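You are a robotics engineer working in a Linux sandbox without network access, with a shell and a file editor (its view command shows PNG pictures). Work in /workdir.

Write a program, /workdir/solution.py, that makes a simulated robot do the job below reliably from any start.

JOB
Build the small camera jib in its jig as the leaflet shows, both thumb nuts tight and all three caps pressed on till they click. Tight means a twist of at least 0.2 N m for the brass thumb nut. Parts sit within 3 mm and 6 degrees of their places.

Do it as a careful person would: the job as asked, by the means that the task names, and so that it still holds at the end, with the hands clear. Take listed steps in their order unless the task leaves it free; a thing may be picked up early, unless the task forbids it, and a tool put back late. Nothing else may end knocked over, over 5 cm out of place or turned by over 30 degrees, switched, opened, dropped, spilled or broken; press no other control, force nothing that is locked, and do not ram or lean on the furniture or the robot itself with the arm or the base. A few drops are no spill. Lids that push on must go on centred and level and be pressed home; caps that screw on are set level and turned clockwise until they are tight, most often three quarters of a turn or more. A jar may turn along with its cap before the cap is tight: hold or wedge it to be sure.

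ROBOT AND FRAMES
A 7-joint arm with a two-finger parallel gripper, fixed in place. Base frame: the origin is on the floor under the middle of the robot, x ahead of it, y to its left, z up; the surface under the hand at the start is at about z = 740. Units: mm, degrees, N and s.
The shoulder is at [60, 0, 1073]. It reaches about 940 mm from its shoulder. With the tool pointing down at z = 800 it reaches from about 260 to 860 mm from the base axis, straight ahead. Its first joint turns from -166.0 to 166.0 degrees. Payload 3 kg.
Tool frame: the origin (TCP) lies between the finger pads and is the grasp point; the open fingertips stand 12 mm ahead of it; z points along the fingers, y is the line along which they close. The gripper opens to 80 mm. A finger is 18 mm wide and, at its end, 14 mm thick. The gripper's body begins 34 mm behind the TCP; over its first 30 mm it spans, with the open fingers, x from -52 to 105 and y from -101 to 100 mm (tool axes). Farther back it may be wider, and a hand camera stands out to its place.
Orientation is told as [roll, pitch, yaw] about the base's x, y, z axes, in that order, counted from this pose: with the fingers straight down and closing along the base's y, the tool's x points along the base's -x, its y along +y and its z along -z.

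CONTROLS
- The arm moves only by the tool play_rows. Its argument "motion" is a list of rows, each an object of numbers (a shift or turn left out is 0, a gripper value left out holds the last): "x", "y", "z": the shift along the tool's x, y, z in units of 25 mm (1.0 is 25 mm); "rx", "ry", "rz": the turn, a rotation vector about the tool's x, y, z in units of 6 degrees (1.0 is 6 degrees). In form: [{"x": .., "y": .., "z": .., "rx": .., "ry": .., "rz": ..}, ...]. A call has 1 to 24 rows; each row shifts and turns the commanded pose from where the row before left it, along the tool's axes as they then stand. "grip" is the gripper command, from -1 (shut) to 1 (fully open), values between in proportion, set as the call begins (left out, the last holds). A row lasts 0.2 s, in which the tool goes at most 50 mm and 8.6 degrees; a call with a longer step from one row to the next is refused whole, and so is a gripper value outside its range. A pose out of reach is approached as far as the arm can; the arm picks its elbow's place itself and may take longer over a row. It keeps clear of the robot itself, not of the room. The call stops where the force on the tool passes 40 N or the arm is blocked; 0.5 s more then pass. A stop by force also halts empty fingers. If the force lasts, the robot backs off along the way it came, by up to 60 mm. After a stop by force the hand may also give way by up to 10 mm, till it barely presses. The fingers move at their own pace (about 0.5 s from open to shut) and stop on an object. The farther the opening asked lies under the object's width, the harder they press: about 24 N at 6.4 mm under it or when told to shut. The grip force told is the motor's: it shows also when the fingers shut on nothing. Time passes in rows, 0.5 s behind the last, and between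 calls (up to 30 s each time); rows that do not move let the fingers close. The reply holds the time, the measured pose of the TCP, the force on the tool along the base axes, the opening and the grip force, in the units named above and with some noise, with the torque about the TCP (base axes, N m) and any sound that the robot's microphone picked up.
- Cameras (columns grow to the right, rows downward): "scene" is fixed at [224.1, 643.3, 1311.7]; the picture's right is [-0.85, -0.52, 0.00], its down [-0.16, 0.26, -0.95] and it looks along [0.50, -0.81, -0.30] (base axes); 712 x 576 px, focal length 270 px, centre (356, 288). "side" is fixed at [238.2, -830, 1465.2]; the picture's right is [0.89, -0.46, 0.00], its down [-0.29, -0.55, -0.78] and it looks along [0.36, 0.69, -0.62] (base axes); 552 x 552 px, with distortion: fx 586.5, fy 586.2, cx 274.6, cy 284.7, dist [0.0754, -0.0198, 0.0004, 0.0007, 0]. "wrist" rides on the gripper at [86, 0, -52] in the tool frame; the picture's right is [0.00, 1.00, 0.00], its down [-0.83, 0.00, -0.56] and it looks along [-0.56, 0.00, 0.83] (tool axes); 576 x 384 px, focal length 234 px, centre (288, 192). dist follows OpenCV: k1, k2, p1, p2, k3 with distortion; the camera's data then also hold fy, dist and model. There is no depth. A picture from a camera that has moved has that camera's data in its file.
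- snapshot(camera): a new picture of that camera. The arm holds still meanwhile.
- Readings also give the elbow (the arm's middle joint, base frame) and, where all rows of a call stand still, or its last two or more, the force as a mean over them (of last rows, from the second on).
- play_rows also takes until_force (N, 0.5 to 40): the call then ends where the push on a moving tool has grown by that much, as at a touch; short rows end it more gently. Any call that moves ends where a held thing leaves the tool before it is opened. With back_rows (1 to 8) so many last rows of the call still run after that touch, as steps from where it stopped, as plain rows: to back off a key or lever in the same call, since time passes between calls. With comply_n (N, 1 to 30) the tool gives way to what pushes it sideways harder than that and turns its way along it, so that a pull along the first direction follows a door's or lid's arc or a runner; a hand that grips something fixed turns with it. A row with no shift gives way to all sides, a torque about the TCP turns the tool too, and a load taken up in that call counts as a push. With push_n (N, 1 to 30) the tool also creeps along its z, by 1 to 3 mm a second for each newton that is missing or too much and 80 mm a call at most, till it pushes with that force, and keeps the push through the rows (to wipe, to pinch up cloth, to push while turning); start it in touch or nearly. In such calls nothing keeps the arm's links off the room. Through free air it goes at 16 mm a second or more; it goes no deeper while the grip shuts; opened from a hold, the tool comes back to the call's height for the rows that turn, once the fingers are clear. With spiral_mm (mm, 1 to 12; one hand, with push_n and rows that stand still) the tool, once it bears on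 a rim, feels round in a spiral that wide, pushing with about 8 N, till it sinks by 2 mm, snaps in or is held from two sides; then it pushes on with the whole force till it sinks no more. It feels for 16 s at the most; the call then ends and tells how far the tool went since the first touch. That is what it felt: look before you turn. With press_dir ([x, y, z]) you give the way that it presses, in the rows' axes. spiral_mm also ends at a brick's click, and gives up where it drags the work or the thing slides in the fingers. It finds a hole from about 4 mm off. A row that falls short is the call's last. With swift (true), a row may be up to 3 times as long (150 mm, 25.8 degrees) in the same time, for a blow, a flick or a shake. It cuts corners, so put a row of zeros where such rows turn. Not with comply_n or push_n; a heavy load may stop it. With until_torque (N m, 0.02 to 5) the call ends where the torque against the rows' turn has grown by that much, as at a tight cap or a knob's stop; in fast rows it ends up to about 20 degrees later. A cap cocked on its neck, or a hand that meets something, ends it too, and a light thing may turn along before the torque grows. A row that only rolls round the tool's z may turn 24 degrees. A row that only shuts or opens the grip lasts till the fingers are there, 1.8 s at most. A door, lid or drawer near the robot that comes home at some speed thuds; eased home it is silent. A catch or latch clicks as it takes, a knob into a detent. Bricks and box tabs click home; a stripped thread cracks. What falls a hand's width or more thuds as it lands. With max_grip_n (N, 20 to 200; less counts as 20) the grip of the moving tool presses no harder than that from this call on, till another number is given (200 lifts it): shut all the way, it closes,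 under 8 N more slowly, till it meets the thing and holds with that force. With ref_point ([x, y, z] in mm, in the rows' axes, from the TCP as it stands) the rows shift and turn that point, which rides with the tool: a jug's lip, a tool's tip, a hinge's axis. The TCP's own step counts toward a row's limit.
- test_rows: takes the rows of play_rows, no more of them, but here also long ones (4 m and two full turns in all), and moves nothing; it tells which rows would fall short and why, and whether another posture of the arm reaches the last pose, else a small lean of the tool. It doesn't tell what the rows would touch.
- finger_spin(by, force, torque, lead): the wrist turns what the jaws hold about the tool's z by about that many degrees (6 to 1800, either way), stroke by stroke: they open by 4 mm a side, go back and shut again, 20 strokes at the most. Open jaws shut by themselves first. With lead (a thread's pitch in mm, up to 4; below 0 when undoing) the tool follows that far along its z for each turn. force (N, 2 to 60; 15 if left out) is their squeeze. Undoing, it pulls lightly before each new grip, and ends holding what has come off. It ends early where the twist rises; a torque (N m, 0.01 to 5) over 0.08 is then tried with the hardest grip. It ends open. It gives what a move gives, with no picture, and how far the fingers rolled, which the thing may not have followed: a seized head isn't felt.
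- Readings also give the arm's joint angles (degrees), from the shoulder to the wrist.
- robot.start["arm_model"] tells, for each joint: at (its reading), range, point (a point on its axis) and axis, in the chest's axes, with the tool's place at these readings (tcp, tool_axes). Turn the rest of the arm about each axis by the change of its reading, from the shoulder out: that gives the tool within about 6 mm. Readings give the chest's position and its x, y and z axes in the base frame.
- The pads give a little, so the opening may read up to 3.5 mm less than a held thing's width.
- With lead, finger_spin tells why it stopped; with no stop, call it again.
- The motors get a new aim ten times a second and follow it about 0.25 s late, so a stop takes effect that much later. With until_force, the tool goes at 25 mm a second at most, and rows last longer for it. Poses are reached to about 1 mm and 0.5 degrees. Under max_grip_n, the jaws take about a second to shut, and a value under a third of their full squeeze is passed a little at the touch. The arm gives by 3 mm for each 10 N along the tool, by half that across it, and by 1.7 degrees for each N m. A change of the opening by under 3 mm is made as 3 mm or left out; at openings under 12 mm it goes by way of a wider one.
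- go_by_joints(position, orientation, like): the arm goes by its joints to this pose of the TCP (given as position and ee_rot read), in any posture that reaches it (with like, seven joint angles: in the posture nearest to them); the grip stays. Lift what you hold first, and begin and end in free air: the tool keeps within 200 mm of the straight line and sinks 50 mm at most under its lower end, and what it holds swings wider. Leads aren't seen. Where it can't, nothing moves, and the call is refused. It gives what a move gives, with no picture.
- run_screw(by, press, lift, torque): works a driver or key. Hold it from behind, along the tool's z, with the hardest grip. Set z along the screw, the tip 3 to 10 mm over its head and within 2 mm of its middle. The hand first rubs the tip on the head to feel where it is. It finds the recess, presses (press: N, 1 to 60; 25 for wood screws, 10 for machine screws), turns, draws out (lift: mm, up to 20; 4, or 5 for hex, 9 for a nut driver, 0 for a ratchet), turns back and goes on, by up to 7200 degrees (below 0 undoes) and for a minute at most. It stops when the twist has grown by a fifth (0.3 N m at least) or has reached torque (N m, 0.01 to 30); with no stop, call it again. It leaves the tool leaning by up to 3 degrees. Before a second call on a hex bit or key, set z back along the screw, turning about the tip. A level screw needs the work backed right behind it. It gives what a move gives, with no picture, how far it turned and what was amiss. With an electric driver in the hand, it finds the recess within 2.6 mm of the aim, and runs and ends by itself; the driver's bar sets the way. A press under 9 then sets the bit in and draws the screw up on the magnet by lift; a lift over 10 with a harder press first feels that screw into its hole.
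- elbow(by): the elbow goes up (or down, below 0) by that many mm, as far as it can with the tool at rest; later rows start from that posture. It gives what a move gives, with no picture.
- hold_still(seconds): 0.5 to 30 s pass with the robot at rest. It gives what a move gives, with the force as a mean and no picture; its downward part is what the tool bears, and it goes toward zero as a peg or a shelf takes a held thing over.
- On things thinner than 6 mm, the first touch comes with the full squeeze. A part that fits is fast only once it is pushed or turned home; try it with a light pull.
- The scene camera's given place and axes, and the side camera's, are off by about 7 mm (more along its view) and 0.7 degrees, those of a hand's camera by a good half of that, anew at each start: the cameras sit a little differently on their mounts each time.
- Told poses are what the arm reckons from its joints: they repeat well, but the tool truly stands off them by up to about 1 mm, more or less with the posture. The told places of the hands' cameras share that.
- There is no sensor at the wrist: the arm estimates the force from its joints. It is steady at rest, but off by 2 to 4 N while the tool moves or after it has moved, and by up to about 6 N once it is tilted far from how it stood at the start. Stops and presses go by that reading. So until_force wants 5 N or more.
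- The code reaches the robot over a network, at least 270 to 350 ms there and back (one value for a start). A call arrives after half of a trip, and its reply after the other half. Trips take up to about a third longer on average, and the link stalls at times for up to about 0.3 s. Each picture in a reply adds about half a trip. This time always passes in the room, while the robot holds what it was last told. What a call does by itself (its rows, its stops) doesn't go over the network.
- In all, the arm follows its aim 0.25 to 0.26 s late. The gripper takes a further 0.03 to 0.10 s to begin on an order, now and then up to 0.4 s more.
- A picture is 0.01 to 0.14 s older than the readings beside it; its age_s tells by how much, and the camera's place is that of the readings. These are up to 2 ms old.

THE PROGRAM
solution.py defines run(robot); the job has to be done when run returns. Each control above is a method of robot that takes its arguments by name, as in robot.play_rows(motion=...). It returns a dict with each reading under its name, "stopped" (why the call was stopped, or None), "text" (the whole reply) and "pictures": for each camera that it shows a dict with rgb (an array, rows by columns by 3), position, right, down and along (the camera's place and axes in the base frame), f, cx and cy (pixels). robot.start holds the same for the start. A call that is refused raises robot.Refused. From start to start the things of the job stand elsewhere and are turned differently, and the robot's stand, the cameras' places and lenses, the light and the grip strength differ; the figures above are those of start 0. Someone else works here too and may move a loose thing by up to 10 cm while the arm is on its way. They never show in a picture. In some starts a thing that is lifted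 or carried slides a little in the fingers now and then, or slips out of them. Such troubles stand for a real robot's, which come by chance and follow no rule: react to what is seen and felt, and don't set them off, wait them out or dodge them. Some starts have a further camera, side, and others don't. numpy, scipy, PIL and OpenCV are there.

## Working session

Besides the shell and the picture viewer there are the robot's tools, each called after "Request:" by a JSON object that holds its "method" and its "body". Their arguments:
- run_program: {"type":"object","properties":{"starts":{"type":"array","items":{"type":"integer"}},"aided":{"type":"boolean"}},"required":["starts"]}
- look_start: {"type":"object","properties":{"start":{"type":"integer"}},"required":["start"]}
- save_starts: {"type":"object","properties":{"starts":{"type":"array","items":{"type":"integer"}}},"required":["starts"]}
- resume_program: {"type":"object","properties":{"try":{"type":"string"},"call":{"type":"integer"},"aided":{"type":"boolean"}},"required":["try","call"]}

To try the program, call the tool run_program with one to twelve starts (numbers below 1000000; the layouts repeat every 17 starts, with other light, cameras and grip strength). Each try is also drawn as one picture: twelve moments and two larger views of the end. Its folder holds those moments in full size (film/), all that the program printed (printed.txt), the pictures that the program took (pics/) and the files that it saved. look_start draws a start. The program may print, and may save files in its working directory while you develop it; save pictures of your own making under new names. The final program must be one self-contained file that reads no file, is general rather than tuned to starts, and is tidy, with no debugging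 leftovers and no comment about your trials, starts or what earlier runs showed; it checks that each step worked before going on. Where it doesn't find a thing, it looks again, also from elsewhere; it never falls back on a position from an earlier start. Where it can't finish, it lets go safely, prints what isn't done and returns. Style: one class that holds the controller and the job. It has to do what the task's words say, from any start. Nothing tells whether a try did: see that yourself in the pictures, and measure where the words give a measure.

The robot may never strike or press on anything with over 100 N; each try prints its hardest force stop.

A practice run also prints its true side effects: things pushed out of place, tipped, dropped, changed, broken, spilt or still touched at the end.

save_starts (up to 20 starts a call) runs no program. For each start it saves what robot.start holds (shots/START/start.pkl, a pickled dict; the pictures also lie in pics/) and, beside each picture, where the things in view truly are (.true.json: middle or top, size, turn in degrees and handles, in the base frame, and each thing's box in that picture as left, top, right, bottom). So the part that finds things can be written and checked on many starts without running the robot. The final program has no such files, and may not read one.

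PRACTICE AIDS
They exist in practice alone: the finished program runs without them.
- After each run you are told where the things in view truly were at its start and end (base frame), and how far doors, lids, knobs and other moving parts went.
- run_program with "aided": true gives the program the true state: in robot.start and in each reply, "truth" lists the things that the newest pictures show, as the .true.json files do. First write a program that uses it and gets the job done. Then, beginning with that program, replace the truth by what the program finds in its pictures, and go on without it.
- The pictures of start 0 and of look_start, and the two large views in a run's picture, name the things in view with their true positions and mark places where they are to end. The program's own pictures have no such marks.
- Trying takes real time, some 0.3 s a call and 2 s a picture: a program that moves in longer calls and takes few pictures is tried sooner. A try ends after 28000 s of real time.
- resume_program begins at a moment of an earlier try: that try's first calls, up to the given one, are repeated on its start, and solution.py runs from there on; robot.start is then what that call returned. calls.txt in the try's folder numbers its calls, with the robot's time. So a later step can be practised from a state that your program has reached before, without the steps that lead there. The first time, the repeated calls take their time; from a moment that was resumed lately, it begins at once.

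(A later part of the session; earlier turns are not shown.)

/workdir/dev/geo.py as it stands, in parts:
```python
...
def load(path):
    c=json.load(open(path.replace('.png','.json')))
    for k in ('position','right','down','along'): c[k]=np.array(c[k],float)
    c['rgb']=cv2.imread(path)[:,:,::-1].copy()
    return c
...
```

Request:
{"method": "run_program", "body": {"starts": [0]}}

```text
start 0: the program ran to its end; ended at 33 s after 28 calls; force stops 0; side effects: none; picture: runs/003_start0/film.png
truly, at the start (base frame, mm): mast bracket middle [795.0, 184.0, 761.0], turned -88.0 degrees; camera bracket middle [801.0, -435.0, 763.0], turned -87.0 degrees; spacer middle [460.0, -314.0, 744.0], turned -64.0 degrees; spacer middle [521.0, -427.0, 744.0], turned -110.0 degrees; spacer middle [557.0, -381.0, 744.0], turned -95.0 degrees; spacer middle [640.0, -414.0, 744.0], turned -101.0 degrees; jib boom middle [543.0, -129.0, 765.0], turned -96.0 degrees; leveling bar middle [629.0, -110.0, 746.0], turned -87.0 degrees; large counterweight middle [551.0, 124.0, 747.0], turned -94.0 degrees; small counterweight middle [594.0, 259.0, 746.0], turned -59.0 degrees; brass thumb nut middle [683.0, 128.0, 748.0], turned -122.0 degrees; pin cap middle [697.0, -553.0, 747.0], turned -111.0 degrees; brass thumb nut middle [751.0, 278.0, 748.0], turned -114.0 degrees; pin cap middle [700.0, -512.0, 747.0], turned -103.0 degrees; post cap middle [703.0, 258.0, 748.0], turned -93.0 degrees
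truly, at the end (base frame, mm): mast bracket middle [795.0, 184.0, 761.0], turned -88.0 degrees; camera bracket middle [801.0, -435.0, 763.0], turned -87.0 degrees; spacer middle [460.0, -314.0, 744.0], turned -64.0 degrees; spacer middle [521.0, -427.0, 744.0], turned -110.0 degrees; spacer middle [557.0, -381.0, 744.0], turned -95.0 degrees; spacer middle [640.0, -414.0, 744.0], turned -101.0 degrees; jib boom middle [543.0, -129.0, 765.0], turned -96.0 degrees; leveling bar middle [629.0, -110.0, 746.0], turned -87.0 degrees; large counterweight middle [551.0, 124.0, 747.0], turned -94.0 degrees; small counterweight middle [594.0, 259.0, 746.0], turned -59.0 degrees; brass thumb nut middle [683.0, 128.0, 748.0], turned -122.0 degrees; pin cap middle [697.0, -553.0, 747.0], turned -111.0 degrees; brass thumb nut middle [751.0, 278.0, 748.0], turned -114.0 degrees; pin cap middle [700.0, -512.0, 747.0], turned -103.0 degrees; post cap middle [703.0, 258.0, 748.0], turned -93.0 degrees; leaflet middle [968.0, -99.0, 873.0], turned -85.0 degrees
go [ 791.7 -125.   988.1] -> [791.6, -124.9, 988.1] [0.0, -30.7, 0.0] None [-0.6, 0.9, 0.8] [-8.3, 27.7, -1.1, 103.4, 16.1, 19.2, -23.0] []
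time_s: 2.5
position: [791.6, -124.9, 988.1]
ee_rot: [0.0, -30.7, 0.0]
ft_force: [-0.6, 0.9, 0.8]
torque: [-0.05, 0.2, -0.08]
grip_width: 79.9
grip_force: 0.1
joint angles: [-8.3, 27.7, -1.1, 103.4, 16.1, 19.2, -23.0]
elbow: [277.0, -33.0, 1315.2]
joints allow a turn about the tool's z of: [160.0, -230.0]
chest position: [0.0, 0.2, 1073.0]
chest axes: [[1.0, -0.0001, 0.0], [0.0001, 1.0, -0.0001], [0.0, 0.0001, 1.0]]
taken
go [ 927.7  -15.  1007.4] -> [927.2, -14.7, 1008.8] [-0.1, -31.1, 0.0] None [-0.7, 0.7, 0.9] [3.1, 51.4, -6.8, 60.6, 8.2, 37.3, -4.7] []
go [ 927.7 -125.  1007.4] -> [928.6, -124.4, 1006.9] [0.0, -31.3, 0.0] None [-0.7, 0.8, -0.6] [-6.7, 54.9, -3.6, 54.2, 10.9, 40.3, -14.4] []
go [ 927.7 -235.  1007.4] -> [926.8, -222.0, 1006.1] [0.1, -30.8, 0.1] None [-1.6, 0.6, 0.2] [-15.4, 70.4, -1.0, 25.8, 11.0, 54.4, -19.7] []
go [893.8 -15.  934.9] -> [894.4, -16.5, 935.2] [0.0, -31.1, -0.2] None [-0.6, 0.1, 0.4] [-0.2, 48.4, -1.1, 76.8, 2.7, 23.7, -2.7] []
go [ 893.8 -125.   934.9] -> [893.5, -124.4, 934.6] [0.1, -31.0, -0.1] None [0.6, -0.5, -1.1] [-11.3, 50.5, 3.5, 73.0, 5.4, 26.1, -13.9] []
go [ 893.8 -235.   934.9] -> [894.6, -235.1, 935.2] [0.2, -30.9, -0.1] None [-0.9, 0.3, -1.6] [-20.5, 57.2, 6.6, 60.6, 7.2, 33.1, -23.3] []
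go [866.4 -15.  876. ] -> [866.0, -16.6, 875.4] [0.0, -31.1, -0.2] None [0.9, -0.5, 0.9] [0.0, 49.0, -1.2, 85.6, 4.2, 14.4, -4.1] []
go [ 866.4 -125.   876. ] -> [867.0, -123.6, 876.1] [-0.1, -31.0, 0.5] None [-0.2, -0.2, 0.4] [-12.8, 50.9, 5.2, 81.8, 5.3, 17.0, -15.7] []
go [ 866.4 -235.   876. ] -> [865.7, -234.6, 876.6] [-0.3, -30.9, 0.0] None [-0.1, 0.3, 0.9] [-23.0, 55.9, 8.9, 72.4, 6.2, 22.8, -24.9] []
go [ 650 -130  950] -> [649.0, -130.2, 950.0] [0.1, 19.6, 0.0] None [1.7, 0.2, -1.1] [-11.5, 28.0, 0.2, 94.9, -3.9, 76.4, -9.8] []
go [780  20 860] -> [780.3, 20.5, 858.7] [-0.2, 10.4, -0.2] None [0.1, -0.1, -1.8] [-0.8, 51.9, 3.6, 68.9, -2.9, 69.7, 3.1] []
go [ 780 -130  860] -> [780.7, -130.1, 860.1] [0.2, 9.9, 0.5] None [1.2, -0.7, -0.1] [-10.7, 54.1, 1.4, 64.6, -2.8, 71.0, -9.2] []
go [ 780 -280  860] -> [779.4, -280.6, 859.9] [0.0, 9.8, 0.1] None [0.1, -0.7, -0.3] [-20.1, 71.3, -0.8, 33.5, -2.6, 84.4, -20.1] []
```

```bash
cd /workdir && ls runs/003_start0 runs/003_start0/pics; cat > dev/mont.py <<'E'
import sys,cv2,numpy as np
out,cols,scale=sys.argv[1],int(sys.argv[2]),float(sys.argv[3]); fs=sys.argv[4:]
rot=False
if fs[0]=='rot': rot=True; fs=fs[1:]
ims=[]
for f in fs:
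    a=cv2.imread(f)
    if rot: a=a[::-1,::-1].copy()
    a=cv2.resize(a,None,fx=scale,fy=scale,interpolation=cv2.INTER_CUBIC if scale>1 else cv2.INTER_AREA)
    cv2.putText(a,f.split('/')[-1][:-4],(3,12),0,0.45,(0,0,255),1); ims.append(a)
h=max(a.shape[0] for a in ims); w=max(a.shape[1] for a in ims)
ims=[cv2.copyMakeBorder(a,0,h-a.shape[0],0,w-a.shape[1],0) for a in ims]
while len(ims)%cols: ims.append(ims[0]*0)
cv2.imwrite(out,np.vstack([np.hstack(ims[i:i+cols]) for i in range(0,len(ims),cols)]))
E
python3 dev/mont.py /tmp/a.png 3 1 rot $(ls runs/003_start0/pics/*wrist.png | sed -n 3,11p)
```

```text
runs/003_start0:
calls.txt
film
film.png
pics
printed.txt
solution.py

runs/003_start0/pics:
000_scene.json
000_scene.png
000_side.json
000_side.png
000_wrist.json
000_wrist.png
002_wrist.json
002_wrist.png
004_wrist.json
004_wrist.png
007_wrist.json
007_wrist.png
009_wrist.json
009_wrist.png
012_wrist.json
012_wrist.png
014_wrist.json
014_wrist.png
016_wrist.json
016_wrist.png
019_wrist.json
019_wrist.png
021_wrist.json
021_wrist.png
023_wrist.json
023_wrist.png
026_wrist.json
026_wrist.png
028_wrist.json
028_wrist.png
030_wrist.json
030_wrist.png
033_wrist.json
033_wrist.png
```

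View /tmp/a.png

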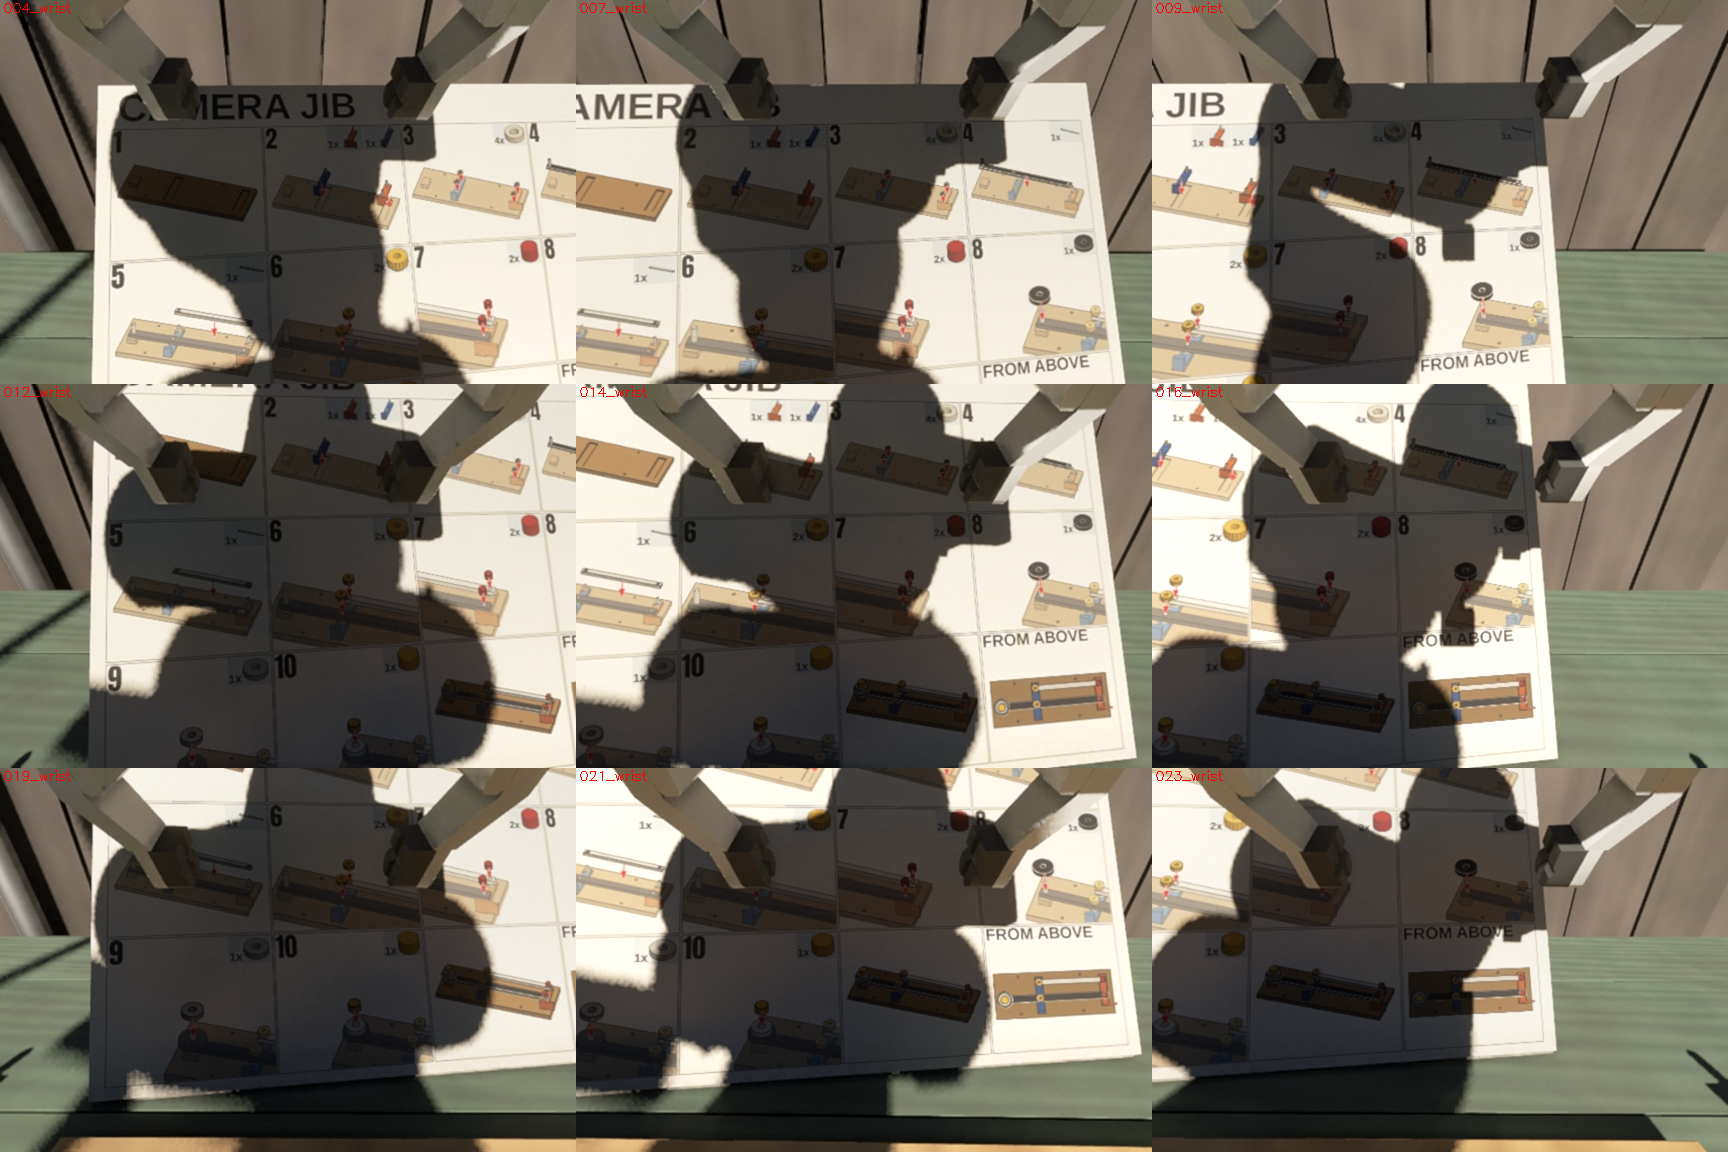

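```bash
cd /workdir && python3 -c "
import cv2,numpy as np
def cr(n,x0,y0,x1,y1,g=1):
    a=cv2.imread(f'runs/003_start0/pics/{n}_wrist.png')[::-1,::-1][y0:y1,x0:x1].astype(float)
    a=np.clip(a*g,0,255).astype(np.uint8)
    return cv2.resize(a,(600,420),interpolation=cv2.INTER_CUBIC)
M=np.vstack([np.hstack([cr('021',405,170,565,282),cr('004',260,125,420,237,2.5),cr('004',395,125,555,237)]),
np.hstack([cr('007',385,125,545,237),cr('004',105,262,265,374),cr('021',260,170,420,282,4)])])
cv2.imwrite('/tmp/a.png',M)
"; python3 dev/mont.py /tmp/b.png 2 1.5 rot $(ls runs/003_start0/pics/*wrist.png | tail -4)
```

```text
(no output)
```

View /tmp/a.png

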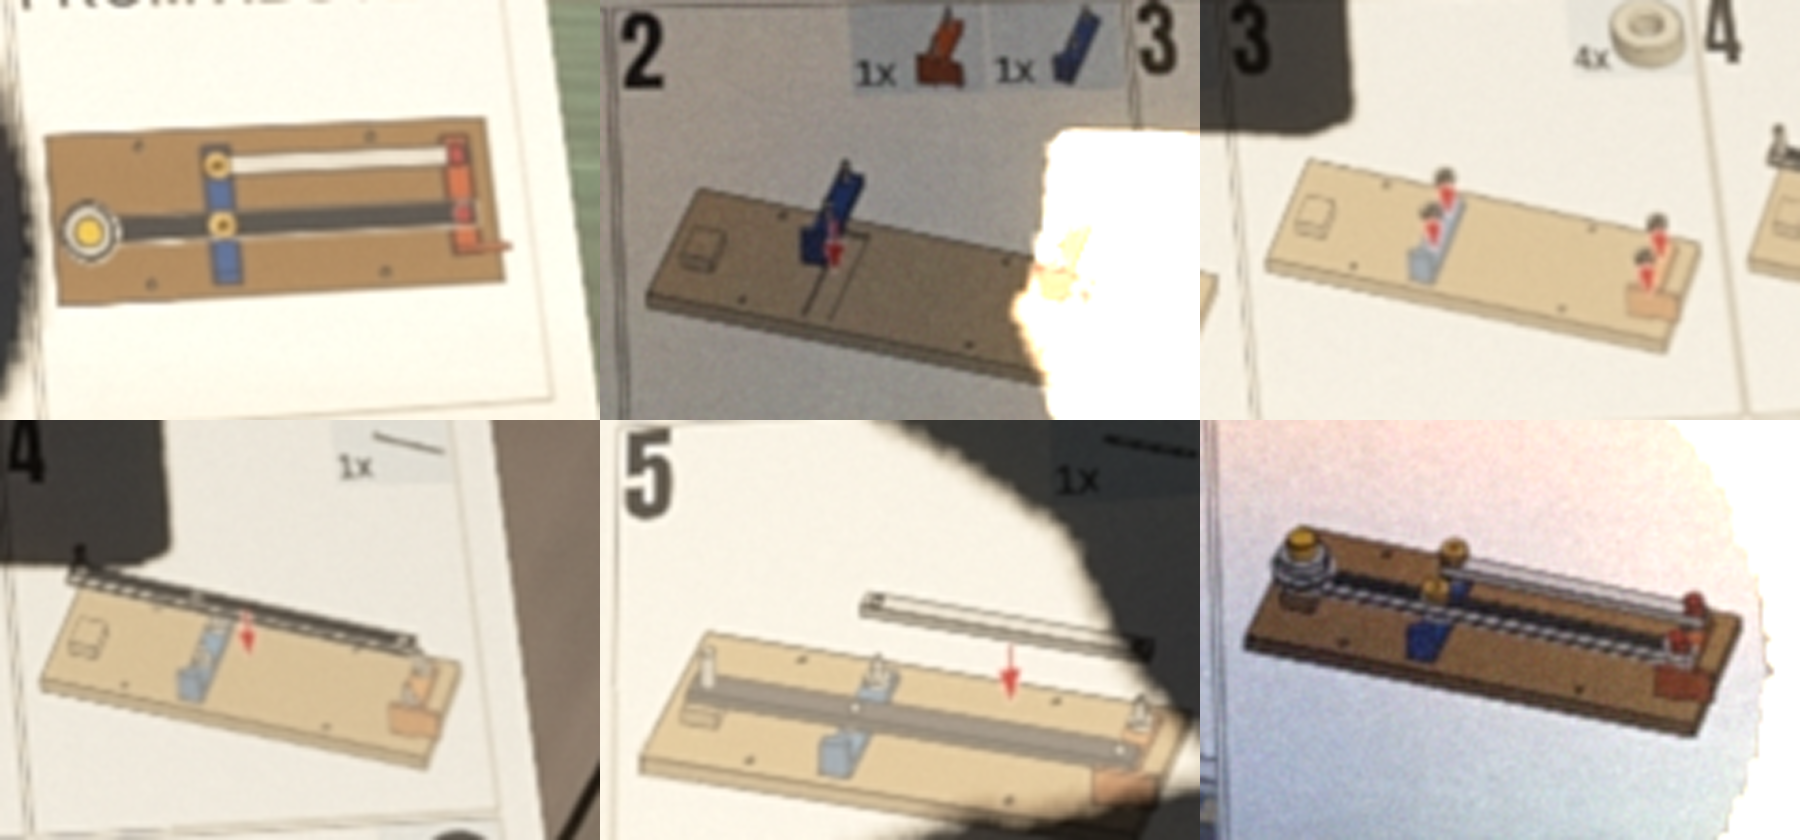

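View /tmp/b.png

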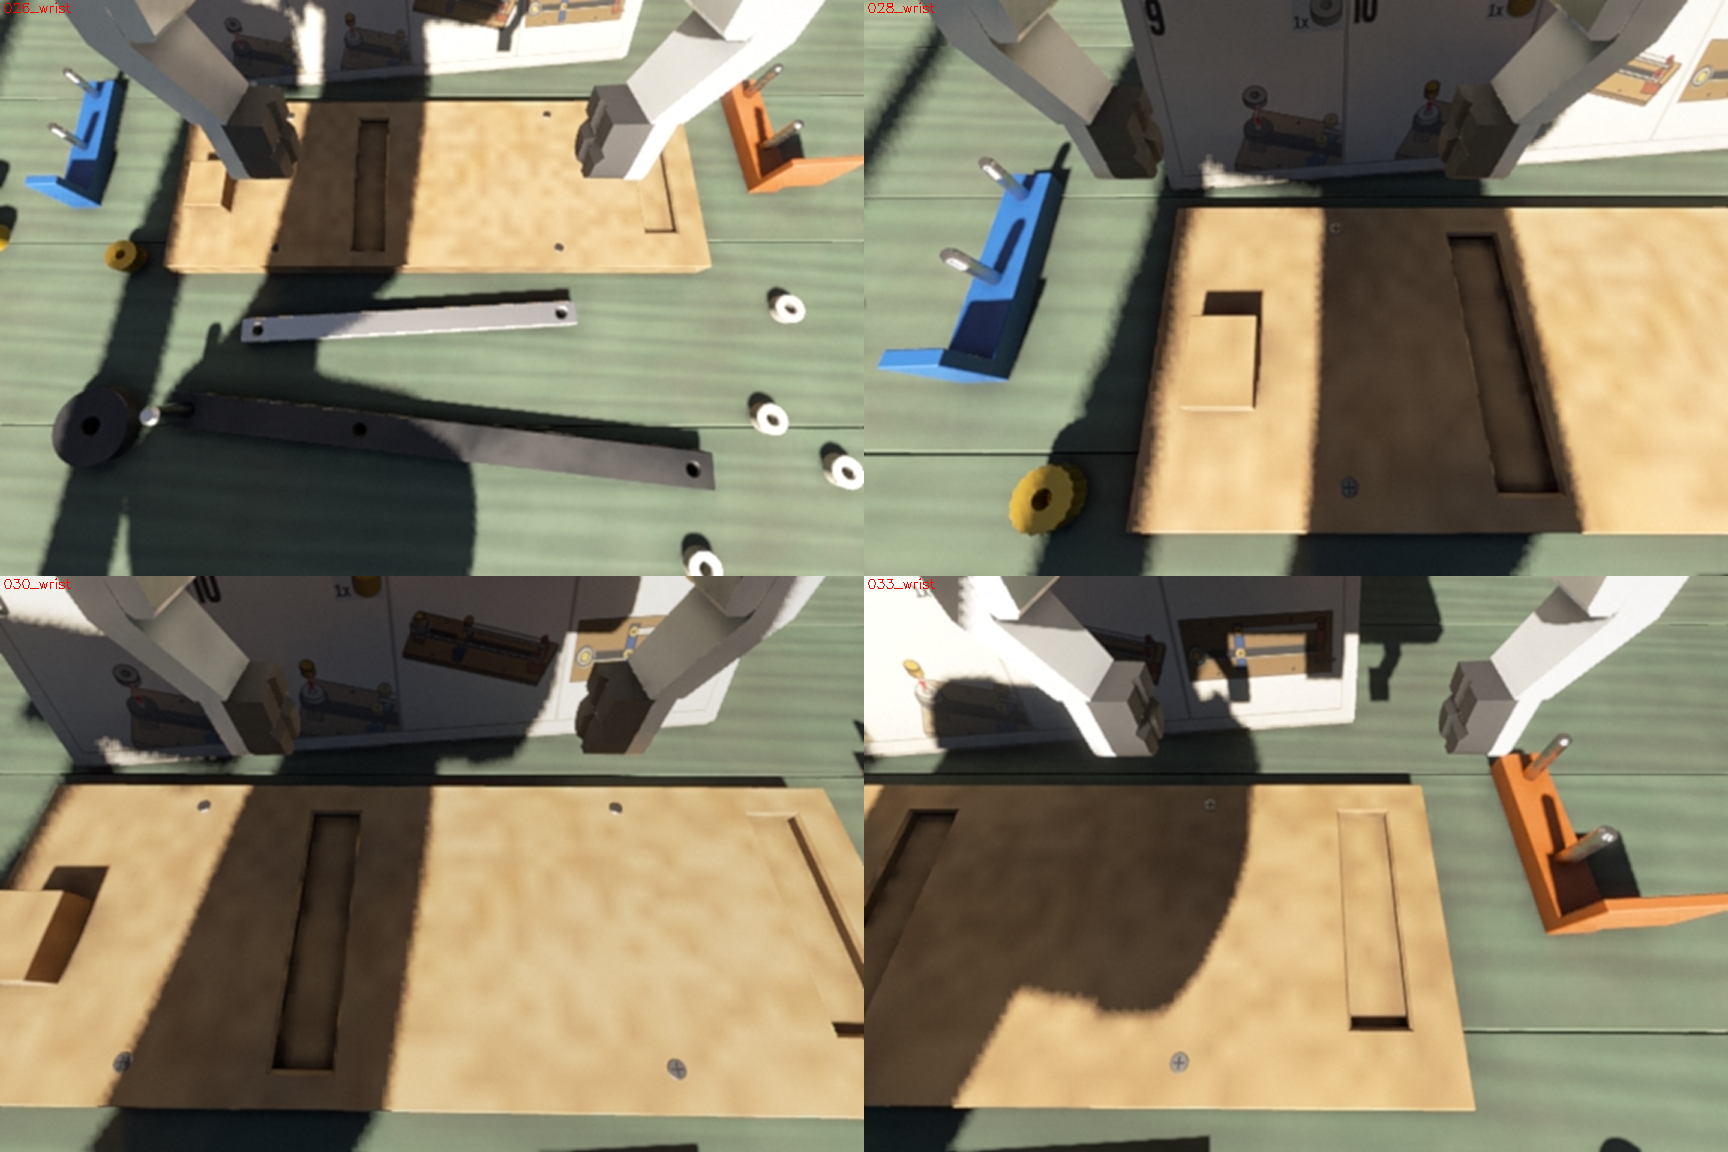

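View /workdir/runs/003_start0/film.png

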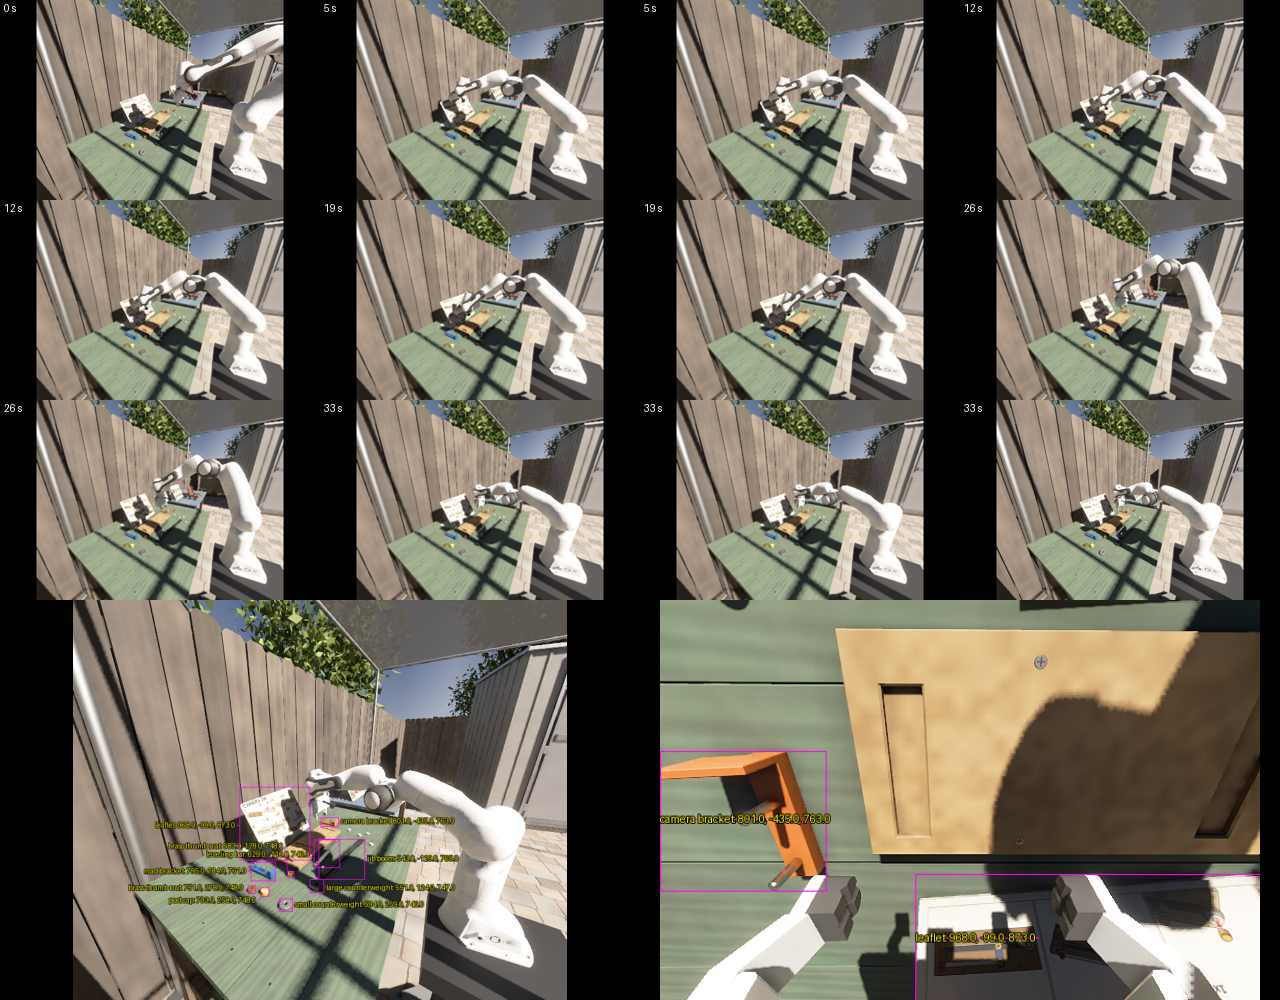

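```bash
cd /workdir && ls runs/003_start0/film; head -8 runs/003_start0/calls.txt | cut -c1-200; cat > dev/truth.py <<'E'
import json,glob,numpy as np
def truth(i):
    th={}
    for f in glob.glob(f'/workdir/shots/{i}/pics/*.true.json'):
        for t in json.load(open(f))['things']:
            th[(t['name'],tuple(t['centre']))]=t
    return [t for k,t in sorted(th.items())]
E
python3 -c "
import sys; sys.path.insert(0,'dev')
from truth import *
for i in range(17):
    T=truth(i)
    print(i,[(t['name'][:9],int(np.hypot(t['centre'][0]-60,t['centre'][1]))) for t in T if np.hypot(t['centre'][0]-60,t['centre'][1])>770], set((t['name'],tuple(t['size'])) for t in T)-set((t['name'],tuple(t['size'])) for t in truth(0)))
"
```

```text
00_0s.png
01_5s.png
02_5s.png
03_12s.png
04_12s.png
05_19s.png
06_19s.png
07_26s.png
08_26s.png
09_33s.png
10_33s.png
11_33s.png
1 2.5 s play_rows
2 2.8 s snapshot
3 4.7 s play_rows
4 5.0 s snapshot
5 7.4 s play_rows
6 7.7 s snapshot
7 9.4 s play_rows
8 9.8 s snapshot
0 [('camera br', 859), ('pin cap', 843), ('pin cap', 819)] set()
1 [('brass thu', 842), ('camera br', 807), ('mast brac', 795), ('pin cap', 813), ('pin cap', 852), ('spacer', 793)] set()
2 [('brass thu', 852), ('camera br', 892), ('mast brac', 775), ('pin cap', 798)] set()
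3 [('brass thu', 799), ('camera br', 823), ('mast brac', 786), ('pin cap', 842)] set()
4 [('brass thu', 773), ('camera br', 884), ('pin cap', 833), ('spacer', 813)] set()
5 [('brass thu', 816), ('camera br', 897), ('pin cap', 872), ('spacer', 796)] set()
6 [('brass thu', 826), ('camera br', 781), ('pin cap', 780), ('pin cap', 871)] set()
7 [('brass thu', 781), ('brass thu', 813), ('camera br', 871), ('pin cap', 811), ('spacer', 799)] set()
8 [('brass thu', 811), ('camera br', 818), ('pin cap', 819)] set()
9 [('brass thu', 825), ('camera br', 806), ('mast brac', 821), ('pin cap', 861)] set()
10 [('brass thu', 793), ('camera br', 845), ('pin cap', 789), ('pin cap', 849), ('spacer', 790)] set()
11 [('brass thu', 771), ('camera br', 860), ('spacer', 786)] set()
12 [('brass thu', 828), ('camera br', 810), ('pin cap', 854)] set()
13 [('brass thu', 852), ('camera br', 899), ('pin cap', 788), ('pin cap', 799)] set()
14 [('brass thu', 822), ('camera br', 801), ('mast brac', 812), ('pin cap', 773), ('pin cap', 882), ('spacer', 775)] set()
15 [('brass thu', 816), ('camera br', 845), ('pin cap', 787), ('spacer', 797)] set()
16 [('brass thu', 818), ('camera br', 808), ('pin cap', 842), ('spacer', 851)] set()
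```

```bash
cd /workdir && cat > dev/base.py <<'E'
import numpy as np, cv2
from scipy.spatial.transform import Rotation as Rot
R0=np.diag([-1.,1.,-1.])
def ori(r=0,p=0,y=0): return Rot.from_euler('xyz',[r,p,y],degrees=True).as_matrix()@R0
class B:
    def __init__(s,robot):
        s.r=robot; s.last=robot.start; s.sync()
    def sync(s):
        s.p=np.array(s.last['position'],float); s.R=ori(*s.last['ee_rot'])
    def rows(s,p,R,step=45,turn=8):
        p=np.array(p,float); rv=Rot.from_matrix(s.R.T@R).as_rotvec()
        n=max(1,int(np.ceil(max(np.linalg.norm(p-s.p)/step,np.degrees(np.linalg.norm(rv))/turn))))
        out=[];Rc=s.R
        for i in range(n):
            d=Rc.T@((p-s.p)/n)/25; w=np.degrees(rv)/n/6
            out.append(dict(x=d[0],y=d[1],z=d[2],rx=w[0],ry=w[1],rz=w[2])); Rc=Rc@Rot.from_rotvec(rv/n).as_matrix()
        return out
    def go(s,p,R,step=45,turn=8,still=0,**k):
        rows=s.rows(p,R,step,turn)+[{'x':0}]*still
        for i in range(0,len(rows),24):
            s.last=s.r.play_rows(motion=rows[i:i+24],**k)
            if s.last['stopped']: break
        e=np.array(s.last['position'])-p; er=np.degrees(Rot.from_matrix(ori(*s.last['ee_rot'])@R.T).as_rotvec())
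        s.p=np.array(p,float); s.R=R
        if s.last['stopped'] or np.linalg.norm(e)>4: s.sync()
        print('go',np.round(p,1),'err',e.round(1),er.round(1),s.last['stopped'],s.last['ft_force'],s.last['joint angles'],s.last['time_s'])
        return s.last
    def camto(s,c,R,**k):
        return s.go(np.array(c)-R@np.array([86,0,-52.]),R,**k)
    def look(s,target,R,dist,drop=0,**k):
        a=R@np.array([-0.563,0,0.8265]); d=R@np.array([-0.8265,0,-0.563])
        s.camto(np.array(target)-a*dist+d*drop,R,**k); return s.snap()
    def snap(s,cam='wrist'):
        s.last=s.r.snapshot(camera=cam); print('  snap',s.last['position'],s.last['ee_rot']); return s.last['pictures'][cam]
E
cat dev/base.py > solution.py; cat >> solution.py <<'E'
def run(robot):
    b=B(robot)
    # hand shape
    b.go([420,-520,1180],ori(0,0,62),still=2); b.snap('side')
    b.go([420,-520,1180],ori(0,0,-28),still=2); b.snap('side')
    b.go([420,250,1150],ori(0,0,-28),still=2); b.snap('scene')
    b.go([350,430,1200],ori(0,0,30),still=2); b.snap('scene')
    b.go([600,100,950],ori(0,0,0),still=2)
    for tgt,views in (([795,184,765],[(0,0),(-20,0),(20,0),(0,70),(0,-60),(-20,60)]),
                      ([683,128,750],[(0,0),(-25,0),(25,0)]),
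                      ([725,268,750],[(0,0),(-25,0),(25,0)]),
                      ([570,190,750],[(0,0),(-25,0),(25,0)]),
                      ([560,50,765],[(0,0),(-20,0),(20,0),(0,90)]),
                      ([630,0,750],[(0,0),(-20,0),(20,0)]),
                      ([570,-290,750],[(0,0),(20,0),(0,-90)]),
                      ([557,-381,745],[(0,0),(-25,0),(25,0)]),
                      ([700,-530,745],[(0,-30),(-25,-30)]),
                      ([801,-435,765],[(0,-20),(-20,-20),(10,0),(0,-70),(-20,-60)])):
        for p,y in views:
            b.look(tgt,ori(0,p,y),150,drop=15,still=2)
    b.go([600,-300,950],ori(0,0,0),still=2)
    print(robot.test_rows(motion=[dict(x=-12,z=8)]))
E
```

```text
(no output)
```

Request:
{"method": "run_program", "body": {"starts": [0]}}

```text
start 0: the program crashed; ended at 4 s after 2 calls; force stops 0; side effects: none; picture: runs/004_start0/film.png
truly, at the start (base frame, mm): mast bracket middle [795.0, 184.0, 761.0], turned -88.0 degrees; camera bracket middle [801.0, -435.0, 763.0], turned -87.0 degrees; spacer middle [460.0, -314.0, 744.0], turned -64.0 degrees; spacer middle [521.0, -427.0, 744.0], turned -110.0 degrees; spacer middle [557.0, -381.0, 744.0], turned -95.0 degrees; spacer middle [640.0, -414.0, 744.0], turned -101.0 degrees; jib boom middle [543.0, -129.0, 765.0], turned -96.0 degrees; leveling bar middle [629.0, -110.0, 746.0], turned -87.0 degrees; large counterweight middle [551.0, 124.0, 747.0], turned -94.0 degrees; small counterweight middle [594.0, 259.0, 746.0], turned -59.0 degrees; brass thumb nut middle [683.0, 128.0, 748.0], turned -122.0 degrees; pin cap middle [697.0, -553.0, 747.0], turned -111.0 degrees; brass thumb nut middle [751.0, 278.0, 748.0], turned -114.0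 degrees; pin cap middle [700.0, -512.0, 747.0], turned -103.0 degrees; post cap middle [703.0, 258.0, 748.0], turned -93.0 degrees
truly, at the end (base frame, mm): mast bracket middle [795.0, 184.0, 761.0], turned -88.0 degrees; camera bracket middle [801.0, -435.0, 763.0], turned -87.0 degrees; spacer middle [460.0, -314.0, 744.0], turned -64.0 degrees; spacer middle [521.0, -427.0, 744.0], turned -110.0 degrees; spacer middle [557.0, -381.0, 744.0], turned -95.0 degrees; spacer middle [640.0, -414.0, 744.0], turned -101.0 degrees; jib boom middle [543.0, -129.0, 765.0], turned -96.0 degrees; leveling bar middle [629.0, -110.0, 746.0], turned -87.0 degrees; large counterweight middle [551.0, 124.0, 747.0], turned -94.0 degrees; small counterweight middle [594.0, 259.0, 746.0], turned -59.0 degrees; brass thumb nut middle [683.0, 128.0, 748.0], turned -122.0 degrees; pin cap middle [697.0, -553.0, 747.0], turned -111.0 degrees; brass thumb nut middle [751.0, 278.0, 748.0], turned -114.0 degrees; pin cap middle [700.0, -512.0, 747.0], turned -103.0 degrees; post cap middle [703.0, 258.0, 748.0], turned -93.0 degrees
go [ 420 -520 1180] err [ 0.4 -0.6 -0.1] [-0.1 -0.   0.1] None [0.5, 1.4, -0.2] [-17.2, 17.7, -45.6, 85.0, 12.6, 82.5, -125.2] 3.5
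Traceback (most recent call last):
  File "solution.py", line 38, in run
    b.go([420,-520,1180],ori(0,0,62),still=2); b.snap('side')
                                               ~~~~~~^^^^^^^^
  File "solution.py", line 34, in snap
    s.last=s.r.snapshot(camera=cam); print('  snap',s.last['position'],s.last['ee_rot']); return s.last['pictures'][cam]
                                                    ~~~~~~^^^^^^^^^^^^
KeyError: 'position'
```

```bash
cd /workdir && for f in dev/base.py solution.py; do python3 - $f <<'E'
import sys
s=open(sys.argv[1]).read()
s=s.replace("s.last=s.r.snapshot(camera=cam); print('  snap',s.last['position'],s.last['ee_rot']); return s.last['pictures'][cam]","return s.r.snapshot(camera=cam)['pictures'][cam]")
open(sys.argv[1],'w').write(s)
E
done
```

```text
(no output)
```

Request:
{"method": "run_program", "body": {"starts": [0]}}

```text
start 0: the program ran to its end; ended at 129 s after 81 calls; force stops 0; side effects: none; picture: runs/005_start0/film.png
truly, at the start (base frame, mm): mast bracket middle [795.0, 184.0, 761.0], turned -88.0 degrees; camera bracket middle [801.0, -435.0, 763.0], turned -87.0 degrees; spacer middle [460.0, -314.0, 744.0], turned -64.0 degrees; spacer middle [521.0, -427.0, 744.0], turned -110.0 degrees; spacer middle [557.0, -381.0, 744.0], turned -95.0 degrees; spacer middle [640.0, -414.0, 744.0], turned -101.0 degrees; jib boom middle [543.0, -129.0, 765.0], turned -96.0 degrees; leveling bar middle [629.0, -110.0, 746.0], turned -87.0 degrees; large counterweight middle [551.0, 124.0, 747.0], turned -94.0 degrees; small counterweight middle [594.0, 259.0, 746.0], turned -59.0 degrees; brass thumb nut middle [683.0, 128.0, 748.0], turned -122.0 degrees; pin cap middle [697.0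, -553.0, 747.0], turned -111.0 degrees; brass thumb nut middle [751.0, 278.0, 748.0], turned -114.0 degrees; pin cap middle [700.0, -512.0, 747.0], turned -103.0 degrees; post cap middle [703.0, 258.0, 748.0], turned -93.0 degrees
truly, at the end (base frame, mm): mast bracket middle [795.0, 184.0, 761.0], turned -88.0 degrees; camera bracket middle [801.0, -435.0, 763.0], turned -87.0 degrees; spacer middle [460.0, -314.0, 744.0], turned -64.0 degrees; spacer middle [521.0, -427.0, 744.0], turned -110.0 degrees; spacer middle [557.0, -381.0, 744.0], turned -95.0 degrees; spacer middle [640.0, -414.0, 744.0], turned -101.0 degrees; jib boom middle [543.0, -129.0, 765.0], turned -96.0 degrees; leveling bar middle [629.0, -110.0, 746.0], turned -87.0 degrees; large counterweight middle [551.0, 124.0, 747.0], turned -94.0 degrees; small counterweight middle [594.0, 259.0, 746.0], turned -59.0 degrees; brass thumb nut middle [683.0, 128.0, 748.0], turned -122.0 degrees; pin cap middle [697.0, -553.0, 747.0], turned -111.0 degrees; brass thumb nut middle [751.0, 278.0, 748.0], turned -114.0 degrees; pin cap middle [700.0, -512.0, 747.0], turned -103.0 degrees; post cap middle [703.0, 258.0, 748.0], turned -93.0 degrees; leaflet middle [968.0, -99.0, 873.0], turned -85.0 degrees
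15.6   0.  830.3] err [-0.5  0.1  2. ] [-0.  -0.1 -0.1] None [-0.1, -0.3, 1.1] [-1.8, 22.7, 0.7, 138.2, -6.6, -1.1, 5.5] 85.8
go [670.6   0.  820.8] err [-0.1 -0.4  1.6] [-0.1 -0.3  0. ] None [1.4, -0.6, -1.2] [-3.6, 40.5, 4.3, 94.6, -3.1, 64.8, 1.8] 88.5
go [ 583.9 -290.   830.4] err [-0.5 -0.1  2. ] [-0.1 -0.1 -0.1] None [-0.5, 0.6, 0.6] [-28.2, 29.0, -0.8, 116.7, 0.6, 34.3, -29.2] 91.7
go [ 610.6 -290.   820.8] err [0.1 0.3 1.8] [-0.2 -0.1  0.1] None [1.4, 0.4, -2.0] [-21.6, 41.3, -4.6, 93.4, -6.3, 63.4, -21.9] 94.0
go [ 570.  -303.9  830.4] err [ 0.3 -0.3  2. ] [-0.3 -0.3 -0.1] None [1.7, 0.4, 0.3] [-14.2, 29.6, -16.4, 117.6, 14.2, 34.3, 49.8] 98.1
go [ 570.9 -381.   825.4] err [-0.  -0.1  1.9] [ 0.  -0.1  0. ] None [0.4, -0.1, -0.9] [-36.6, 34.7, -0.1, 107.3, 0.2, 38.0, -36.9] 102.2
go [ 535.7 -381.   823.8] err [-0.1 -0.3  2.7] [ 0.  -0.2  0. ] None [-0.2, 1.2, -0.6] [-66.1, 32.3, 27.6, 125.3, 23.8, 7.7, -67.7] 104.7
go [ 603.6 -381.   812. ] err [-0.2 -0.3  2.5] [-0.2 -0.5 -0.1] None [1.3, -1.8, 0.4] [-26.2, 52.0, -7.6, 75.9, -7.1, 73.5, -28.6] 107.9
go [ 712.1 -537.   825.4] err [-40.4  58.4  -2.1] [ 2.4  8.8 10.9] None [-0.2, 1.0, -0.3] [-35.4, 79.0, -6.0, 25.1, 1.7, 84.1, -18.2] 110.4
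go [ 681.5 -519.3  823.8] err [-0.2 -0.3  0.1] [-0.   0.1  0.1] None [-1.4, 0.7, -1.4] [-39.3, 56.3, -0.7, 76.9, 11.9, 22.6, -19.7] 113.3
go [ 814.1 -439.8  845.4] err [-57.4 -34.4  -9. ] [-4.7 -9.8 -4.1] None [0.5, 1.4, 0.6] [-33.2, 78.2, -4.1, 29.0, 5.8, 62.2, -11.9] 115.7
go [ 787.5 -430.1  845.3] err [-0.1 -0.   0.2] [ 0.1 -0.3 -0.2] None [0.1, 0.8, -0.2] [-30.2, 64.2, -1.5, 56.6, 7.9, 39.6, -15.5] 118.0
go [ 828.7 -435.   841.8] err [-33.1   4.4   3. ] [ -4.2 -23.7 -15.7] None [0.4, 0.2, 1.5] [-30.4, 78.2, -1.5, 28.6, 4.8, 59.5, -16.4] 120.2
go [ 805.8 -448.1  845.4] err [-11.7  16.7  -0.9] [-10.3  -9.8  52.2] None [0.3, -0.3, -0.2] [-30.6, 80.1, -1.3, 25.1, 4.4, 61.3, -14.7] 121.7
go [ 793.8 -422.5  845.3] err [1.1 0.6 0.5] [-0.1 -0.3 -0.1] None [-0.2, 1.3, -1.2] [-22.0, 67.7, -12.5, 50.4, 0.3, 45.6, 34.9] 124.7
go [ 600 -300  950] err [0.2 0.6 0.2] [-0.  -0.2 -0.2] None [-0.1, 0.2, 0.7] [-32.6, 19.6, 3.9, 110.9, -1.6, 49.4, -27.7] 128.0
{'stopped': None, 'text': 'would fall short: row 1 (row 1: the arm is stretched; short by 112.0 mm and 0.0 degrees; no clear posture reaches the last pose from here)', 'would fall short': 'row 1 (row 1: the arm is stretched; short by 112.0 mm and 0.0 degrees; no clear posture reaches the last pose from here)', 'pictures': {}}
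```

```bash
cd /workdir && cut -c1-135 runs/005_start0/printed.txt | head -30; ls runs/005_start0/pics/*.png | xargs -n1 basename | tr '\n' ' '; python3 dev/mont.py /tmp/a.png 2 1.4 $(ls runs/005_start0/pics/*s[ic][de]*.png | tail -4)
```

```text
go [ 420 -520 1180] err [ 0.4  0.  -0.5] [-0.1 -0.2 -0. ] None [0.6, 1.5, -0.1] [-17.1, 17.5, -45.6, 85.3, 12.7, 82.3, -125.0] 3.5
go [ 420 -520 1180] err [ 0.7  0.  -0.2] [-0.2  0.  -0. ] None [0.1, 0.1, 0.1] [-7.8, 21.7, -58.5, 84.9, 18.4, 83.5, -38.5] 7.7
go [ 420  250 1150] err [-0.8  0.8 -1.6] [-0.1 -0.  -0. ] None [0.1, 0.7, -1.0] [27.8, -21.9, 6.3, 129.9, 2.3, 71.9, 60.9] 13.1
go [ 350  430 1200] err [-1.3  0.5 -1.5] [-0.1 -0.  -0.1] None [-0.4, 1.0, -0.7] [40.7, -8.3, 14.4, 109.0, 2.0, 79.1, 24.6] 16.4
go [600 100 950] err [-0.5  0.2 -1.5] [ 0.  -0.1  0.1] None [-0.1, 0.5, -1.2] [17.8, 9.4, -7.3, 126.2, 1.6, 44.5, 9.3] 20.4
go [808.9 184.  845.4] err [-0.8  1.2 -1.4] [ 0.  -0.1  0.1] None [0.3, 0.4, -1.8] [17.9, 57.2, -6.5, 63.5, 6.2, 59.5, 11.1] 22.9
go [780.6 184.  845.3] err [-0.8  1.  -1. ] [ 0.2 -0.  -0. ] None [-1.0, 0.4, -0.6] [24.1, 44.0, -10.3, 95.5, 3.5, 21.8, 14.8] 25.2
go [835.6 184.  835.8] err [-19.2   0.9   1. ] [  0.1 -12.1  -0. ] None [0.1, 0.0, 0.4] [14.6, 76.0, -4.6, 28.5, 6.3, 83.3, 12.0] 27.7
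go [799.8 197.1 845.4] err [0.3 0.2 0.6] [-0.2 -0.2  0. ] None [0.7, -0.6, -1.6] [9.3, 55.9, 8.9, 66.0, -8.9, 58.6, -51.1] 31.3
go [802.  171.9 845.4] err [ 0.4 -0.6  0.4] [-0.  -0.1  0.2] None [0.1, 0.3, -0.9] [21.3, 55.3, -12.6, 67.8, 12.2, 58.0, 67.4] 36.4
go [787.8 171.5 845.3] err [ 0.7 -0.6  0.8] [-0.1  0.   0.2] None [-0.5, -0.8, -1.0] [-7.3, 48.5, 22.5, 88.5, -1.2, 33.3, -53.0] 41.4
go [696.9 128.  830.4] err [ 0.4 -0.8  1.1] [0.  0.1 0. ] None [2.6, 1.2, -1.0] [12.1, 36.0, -0.9, 104.2, 0.8, 40.0, 10.7] 44.8
go [661.7 128.  828.8] err [ 0.5 -0.6  0.3] [-0.1 -0.  -0. ] None [0.3, -0.5, -1.3] [24.8, 30.5, -13.1, 127.9, -6.8, -2.0, 21.7] 47.3
go [729.6 128.  817. ] err [ 0.9 -1.1  0.5] [-0.3 -0.1  0. ] None [-0.5, 0.5, -0.2] [8.4, 59.6, 2.0, 60.3, 2.1, 84.7, 9.2] 50.4
go [738.9 268.  830.4] err [-0.5 -0.6  0.8] [ 0.  -0.1  0.2] None [-0.3, -0.3, -1.0] [20.4, 48.9, 1.5, 80.6, -1.5, 50.5, 22.2] 52.9
go [703.7 268.  828.8] err [ 0.2 -0.7  0.7] [-0.1 -0.1 -0. ] None [-0.1, 0.0, 0.2] [35.2, 39.7, -13.6, 108.8, -13.5, 10.0, 39.2] 55.5
go [771.6 268.  817. ] err [-12.6  -1.    1.8] [ 0.  -8.6  0.1] None [1.4, -0.8, -0.7] [18.3, 80.4, 4.7, 22.3, 0.8, 92.7, 19.6] 58.2
go [583.9 190.  830.4] err [-0.3 -0.2  1.1] [-0.2  0.  -0.1] None [-0.6, 0.4, -0.7] [17.6, 24.0, 2.2, 125.6, -2.2, 30.5, 21.7] 61.8
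go [548.7 190.  828.8] err [-0.5 -0.2  0.4] [-0.3 -0.2 -0.1] None [0.7, 0.7, -0.4] [55.6, 25.0, -35.5, 144.0, -23.7, -8.6, 49.7] 64.3
go [616.6 190.  817. ] err [-0.5 -0.6  0.4] [ 0.   0.  -0.1] None [1.5, 0.4, -1.2] [8.2, 40.4, 9.9, 96.5, 0.9, 67.6, 16.7] 67.5
go [573.9  50.  845.4] err [-0.9  0.   0.7] [0.  0.  0.2] None [1.1, 0.9, -0.2] [0.3, 17.1, 5.0, 134.4, -3.1, 28.7, 7.6] 70.0
go [545.6  50.  845.3] err [-0.1 -0.4  0.8] [-0.1  0.  -0.1] None [0.3, -0.2, 0.8] [15.3, 14.1, -12.0, 150.7, -16.5, -4.5, 21.0] 72.3
go [600.6  50.  835.8] err [-0.6  0.1  0.3] [-0.1 -0.1  0.1] None [-0.6, 0.0, -1.6] [-3.5, 29.4, 8.8, 112.3, -3.2, 58.5, 7.0] 75.2
go [560.   63.9 845.4] err [ 0.3 -0.2  0.7] [-0.1  0.   0. ] None [-0.3, -0.2, 0.5] [-17.5, 17.2, 23.3, 136.3, -14.4, 28.5, -72.4] 79.3
go [643.9   0.  830.4] err [-0.3  0.   1.7] [-0.  -0.2 -0.1] None [-0.8, 0.6, -0.5] [-4.2, 27.2, 4.1, 120.1, -3.4, 32.7, 2.4] 83.4
go [615.6   0.  830.3] err [-0.5  0.1  2. ] [-0.  -0.1 -0.1] None [-0.1, -0.3, 1.1] [-1.8, 22.7, 0.7, 138.2, -6.6, -1.1, 5.5] 85.8
go [670.6   0.  820.8] err [-0.1 -0.4  1.6] [-0.1 -0.3  0. ] None [1.4, -0.6, -1.2] [-3.6, 40.5, 4.3, 94.6, -3.1, 64.8, 1.8] 88.5
go [ 583.9 -290.   830.4] err [-0.5 -0.1  2. ] [-0.1 -0.1 -0.1] None [-0.5, 0.6, 0.6] [-28.2, 29.0, -0.8, 116.7, 0.6, 34.3, -29.2] 91.7
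go [ 610.6 -290.   820.8] err [0.1 0.3 1.8] [-0.2 -0.1  0.1] None [1.4, 0.4, -2.0] [-21.6, 41.3, -4.6, 93.4, -6.3, 63.4, -21.9] 94.0
go [ 570.  -303.9  830.4] err [ 0.3 -0.3  2. ] [-0.3 -0.3 -0.1] None [1.7, 0.4, 0.3] [-14.2, 29.6, -16.4, 117.6, 14.2, 34.3, 49.8] 98.1
000_scene.png 000_side.png 000_wrist.png 002_side.png 005_side.png 008_scene.png 010_scene.png 014_wrist.png 016_wrist.png 018_wrist.png 021_wrist.png 024_wrist.png 026_wrist.png 029_wrist.png 032_wrist.png 034_wrist.png 037_wrist.png 039_wrist.png 042_wrist.png 044_wrist.png 047_wrist.png 049_wrist.png 052_wrist.png 054_wrist.png 057_wrist.png 059_wrist.png 062_wrist.png 064_wrist.png 067_wrist.png 069_wrist.png 072_wrist.png 074_wrist.png 077_wrist.png 079_wrist.png 082_wrist.png 084_wrist.png 086_wrist.png 089_wrist.png 091_wrist.png 094_wrist.png 096_wrist.png 098_wrist.png 
```

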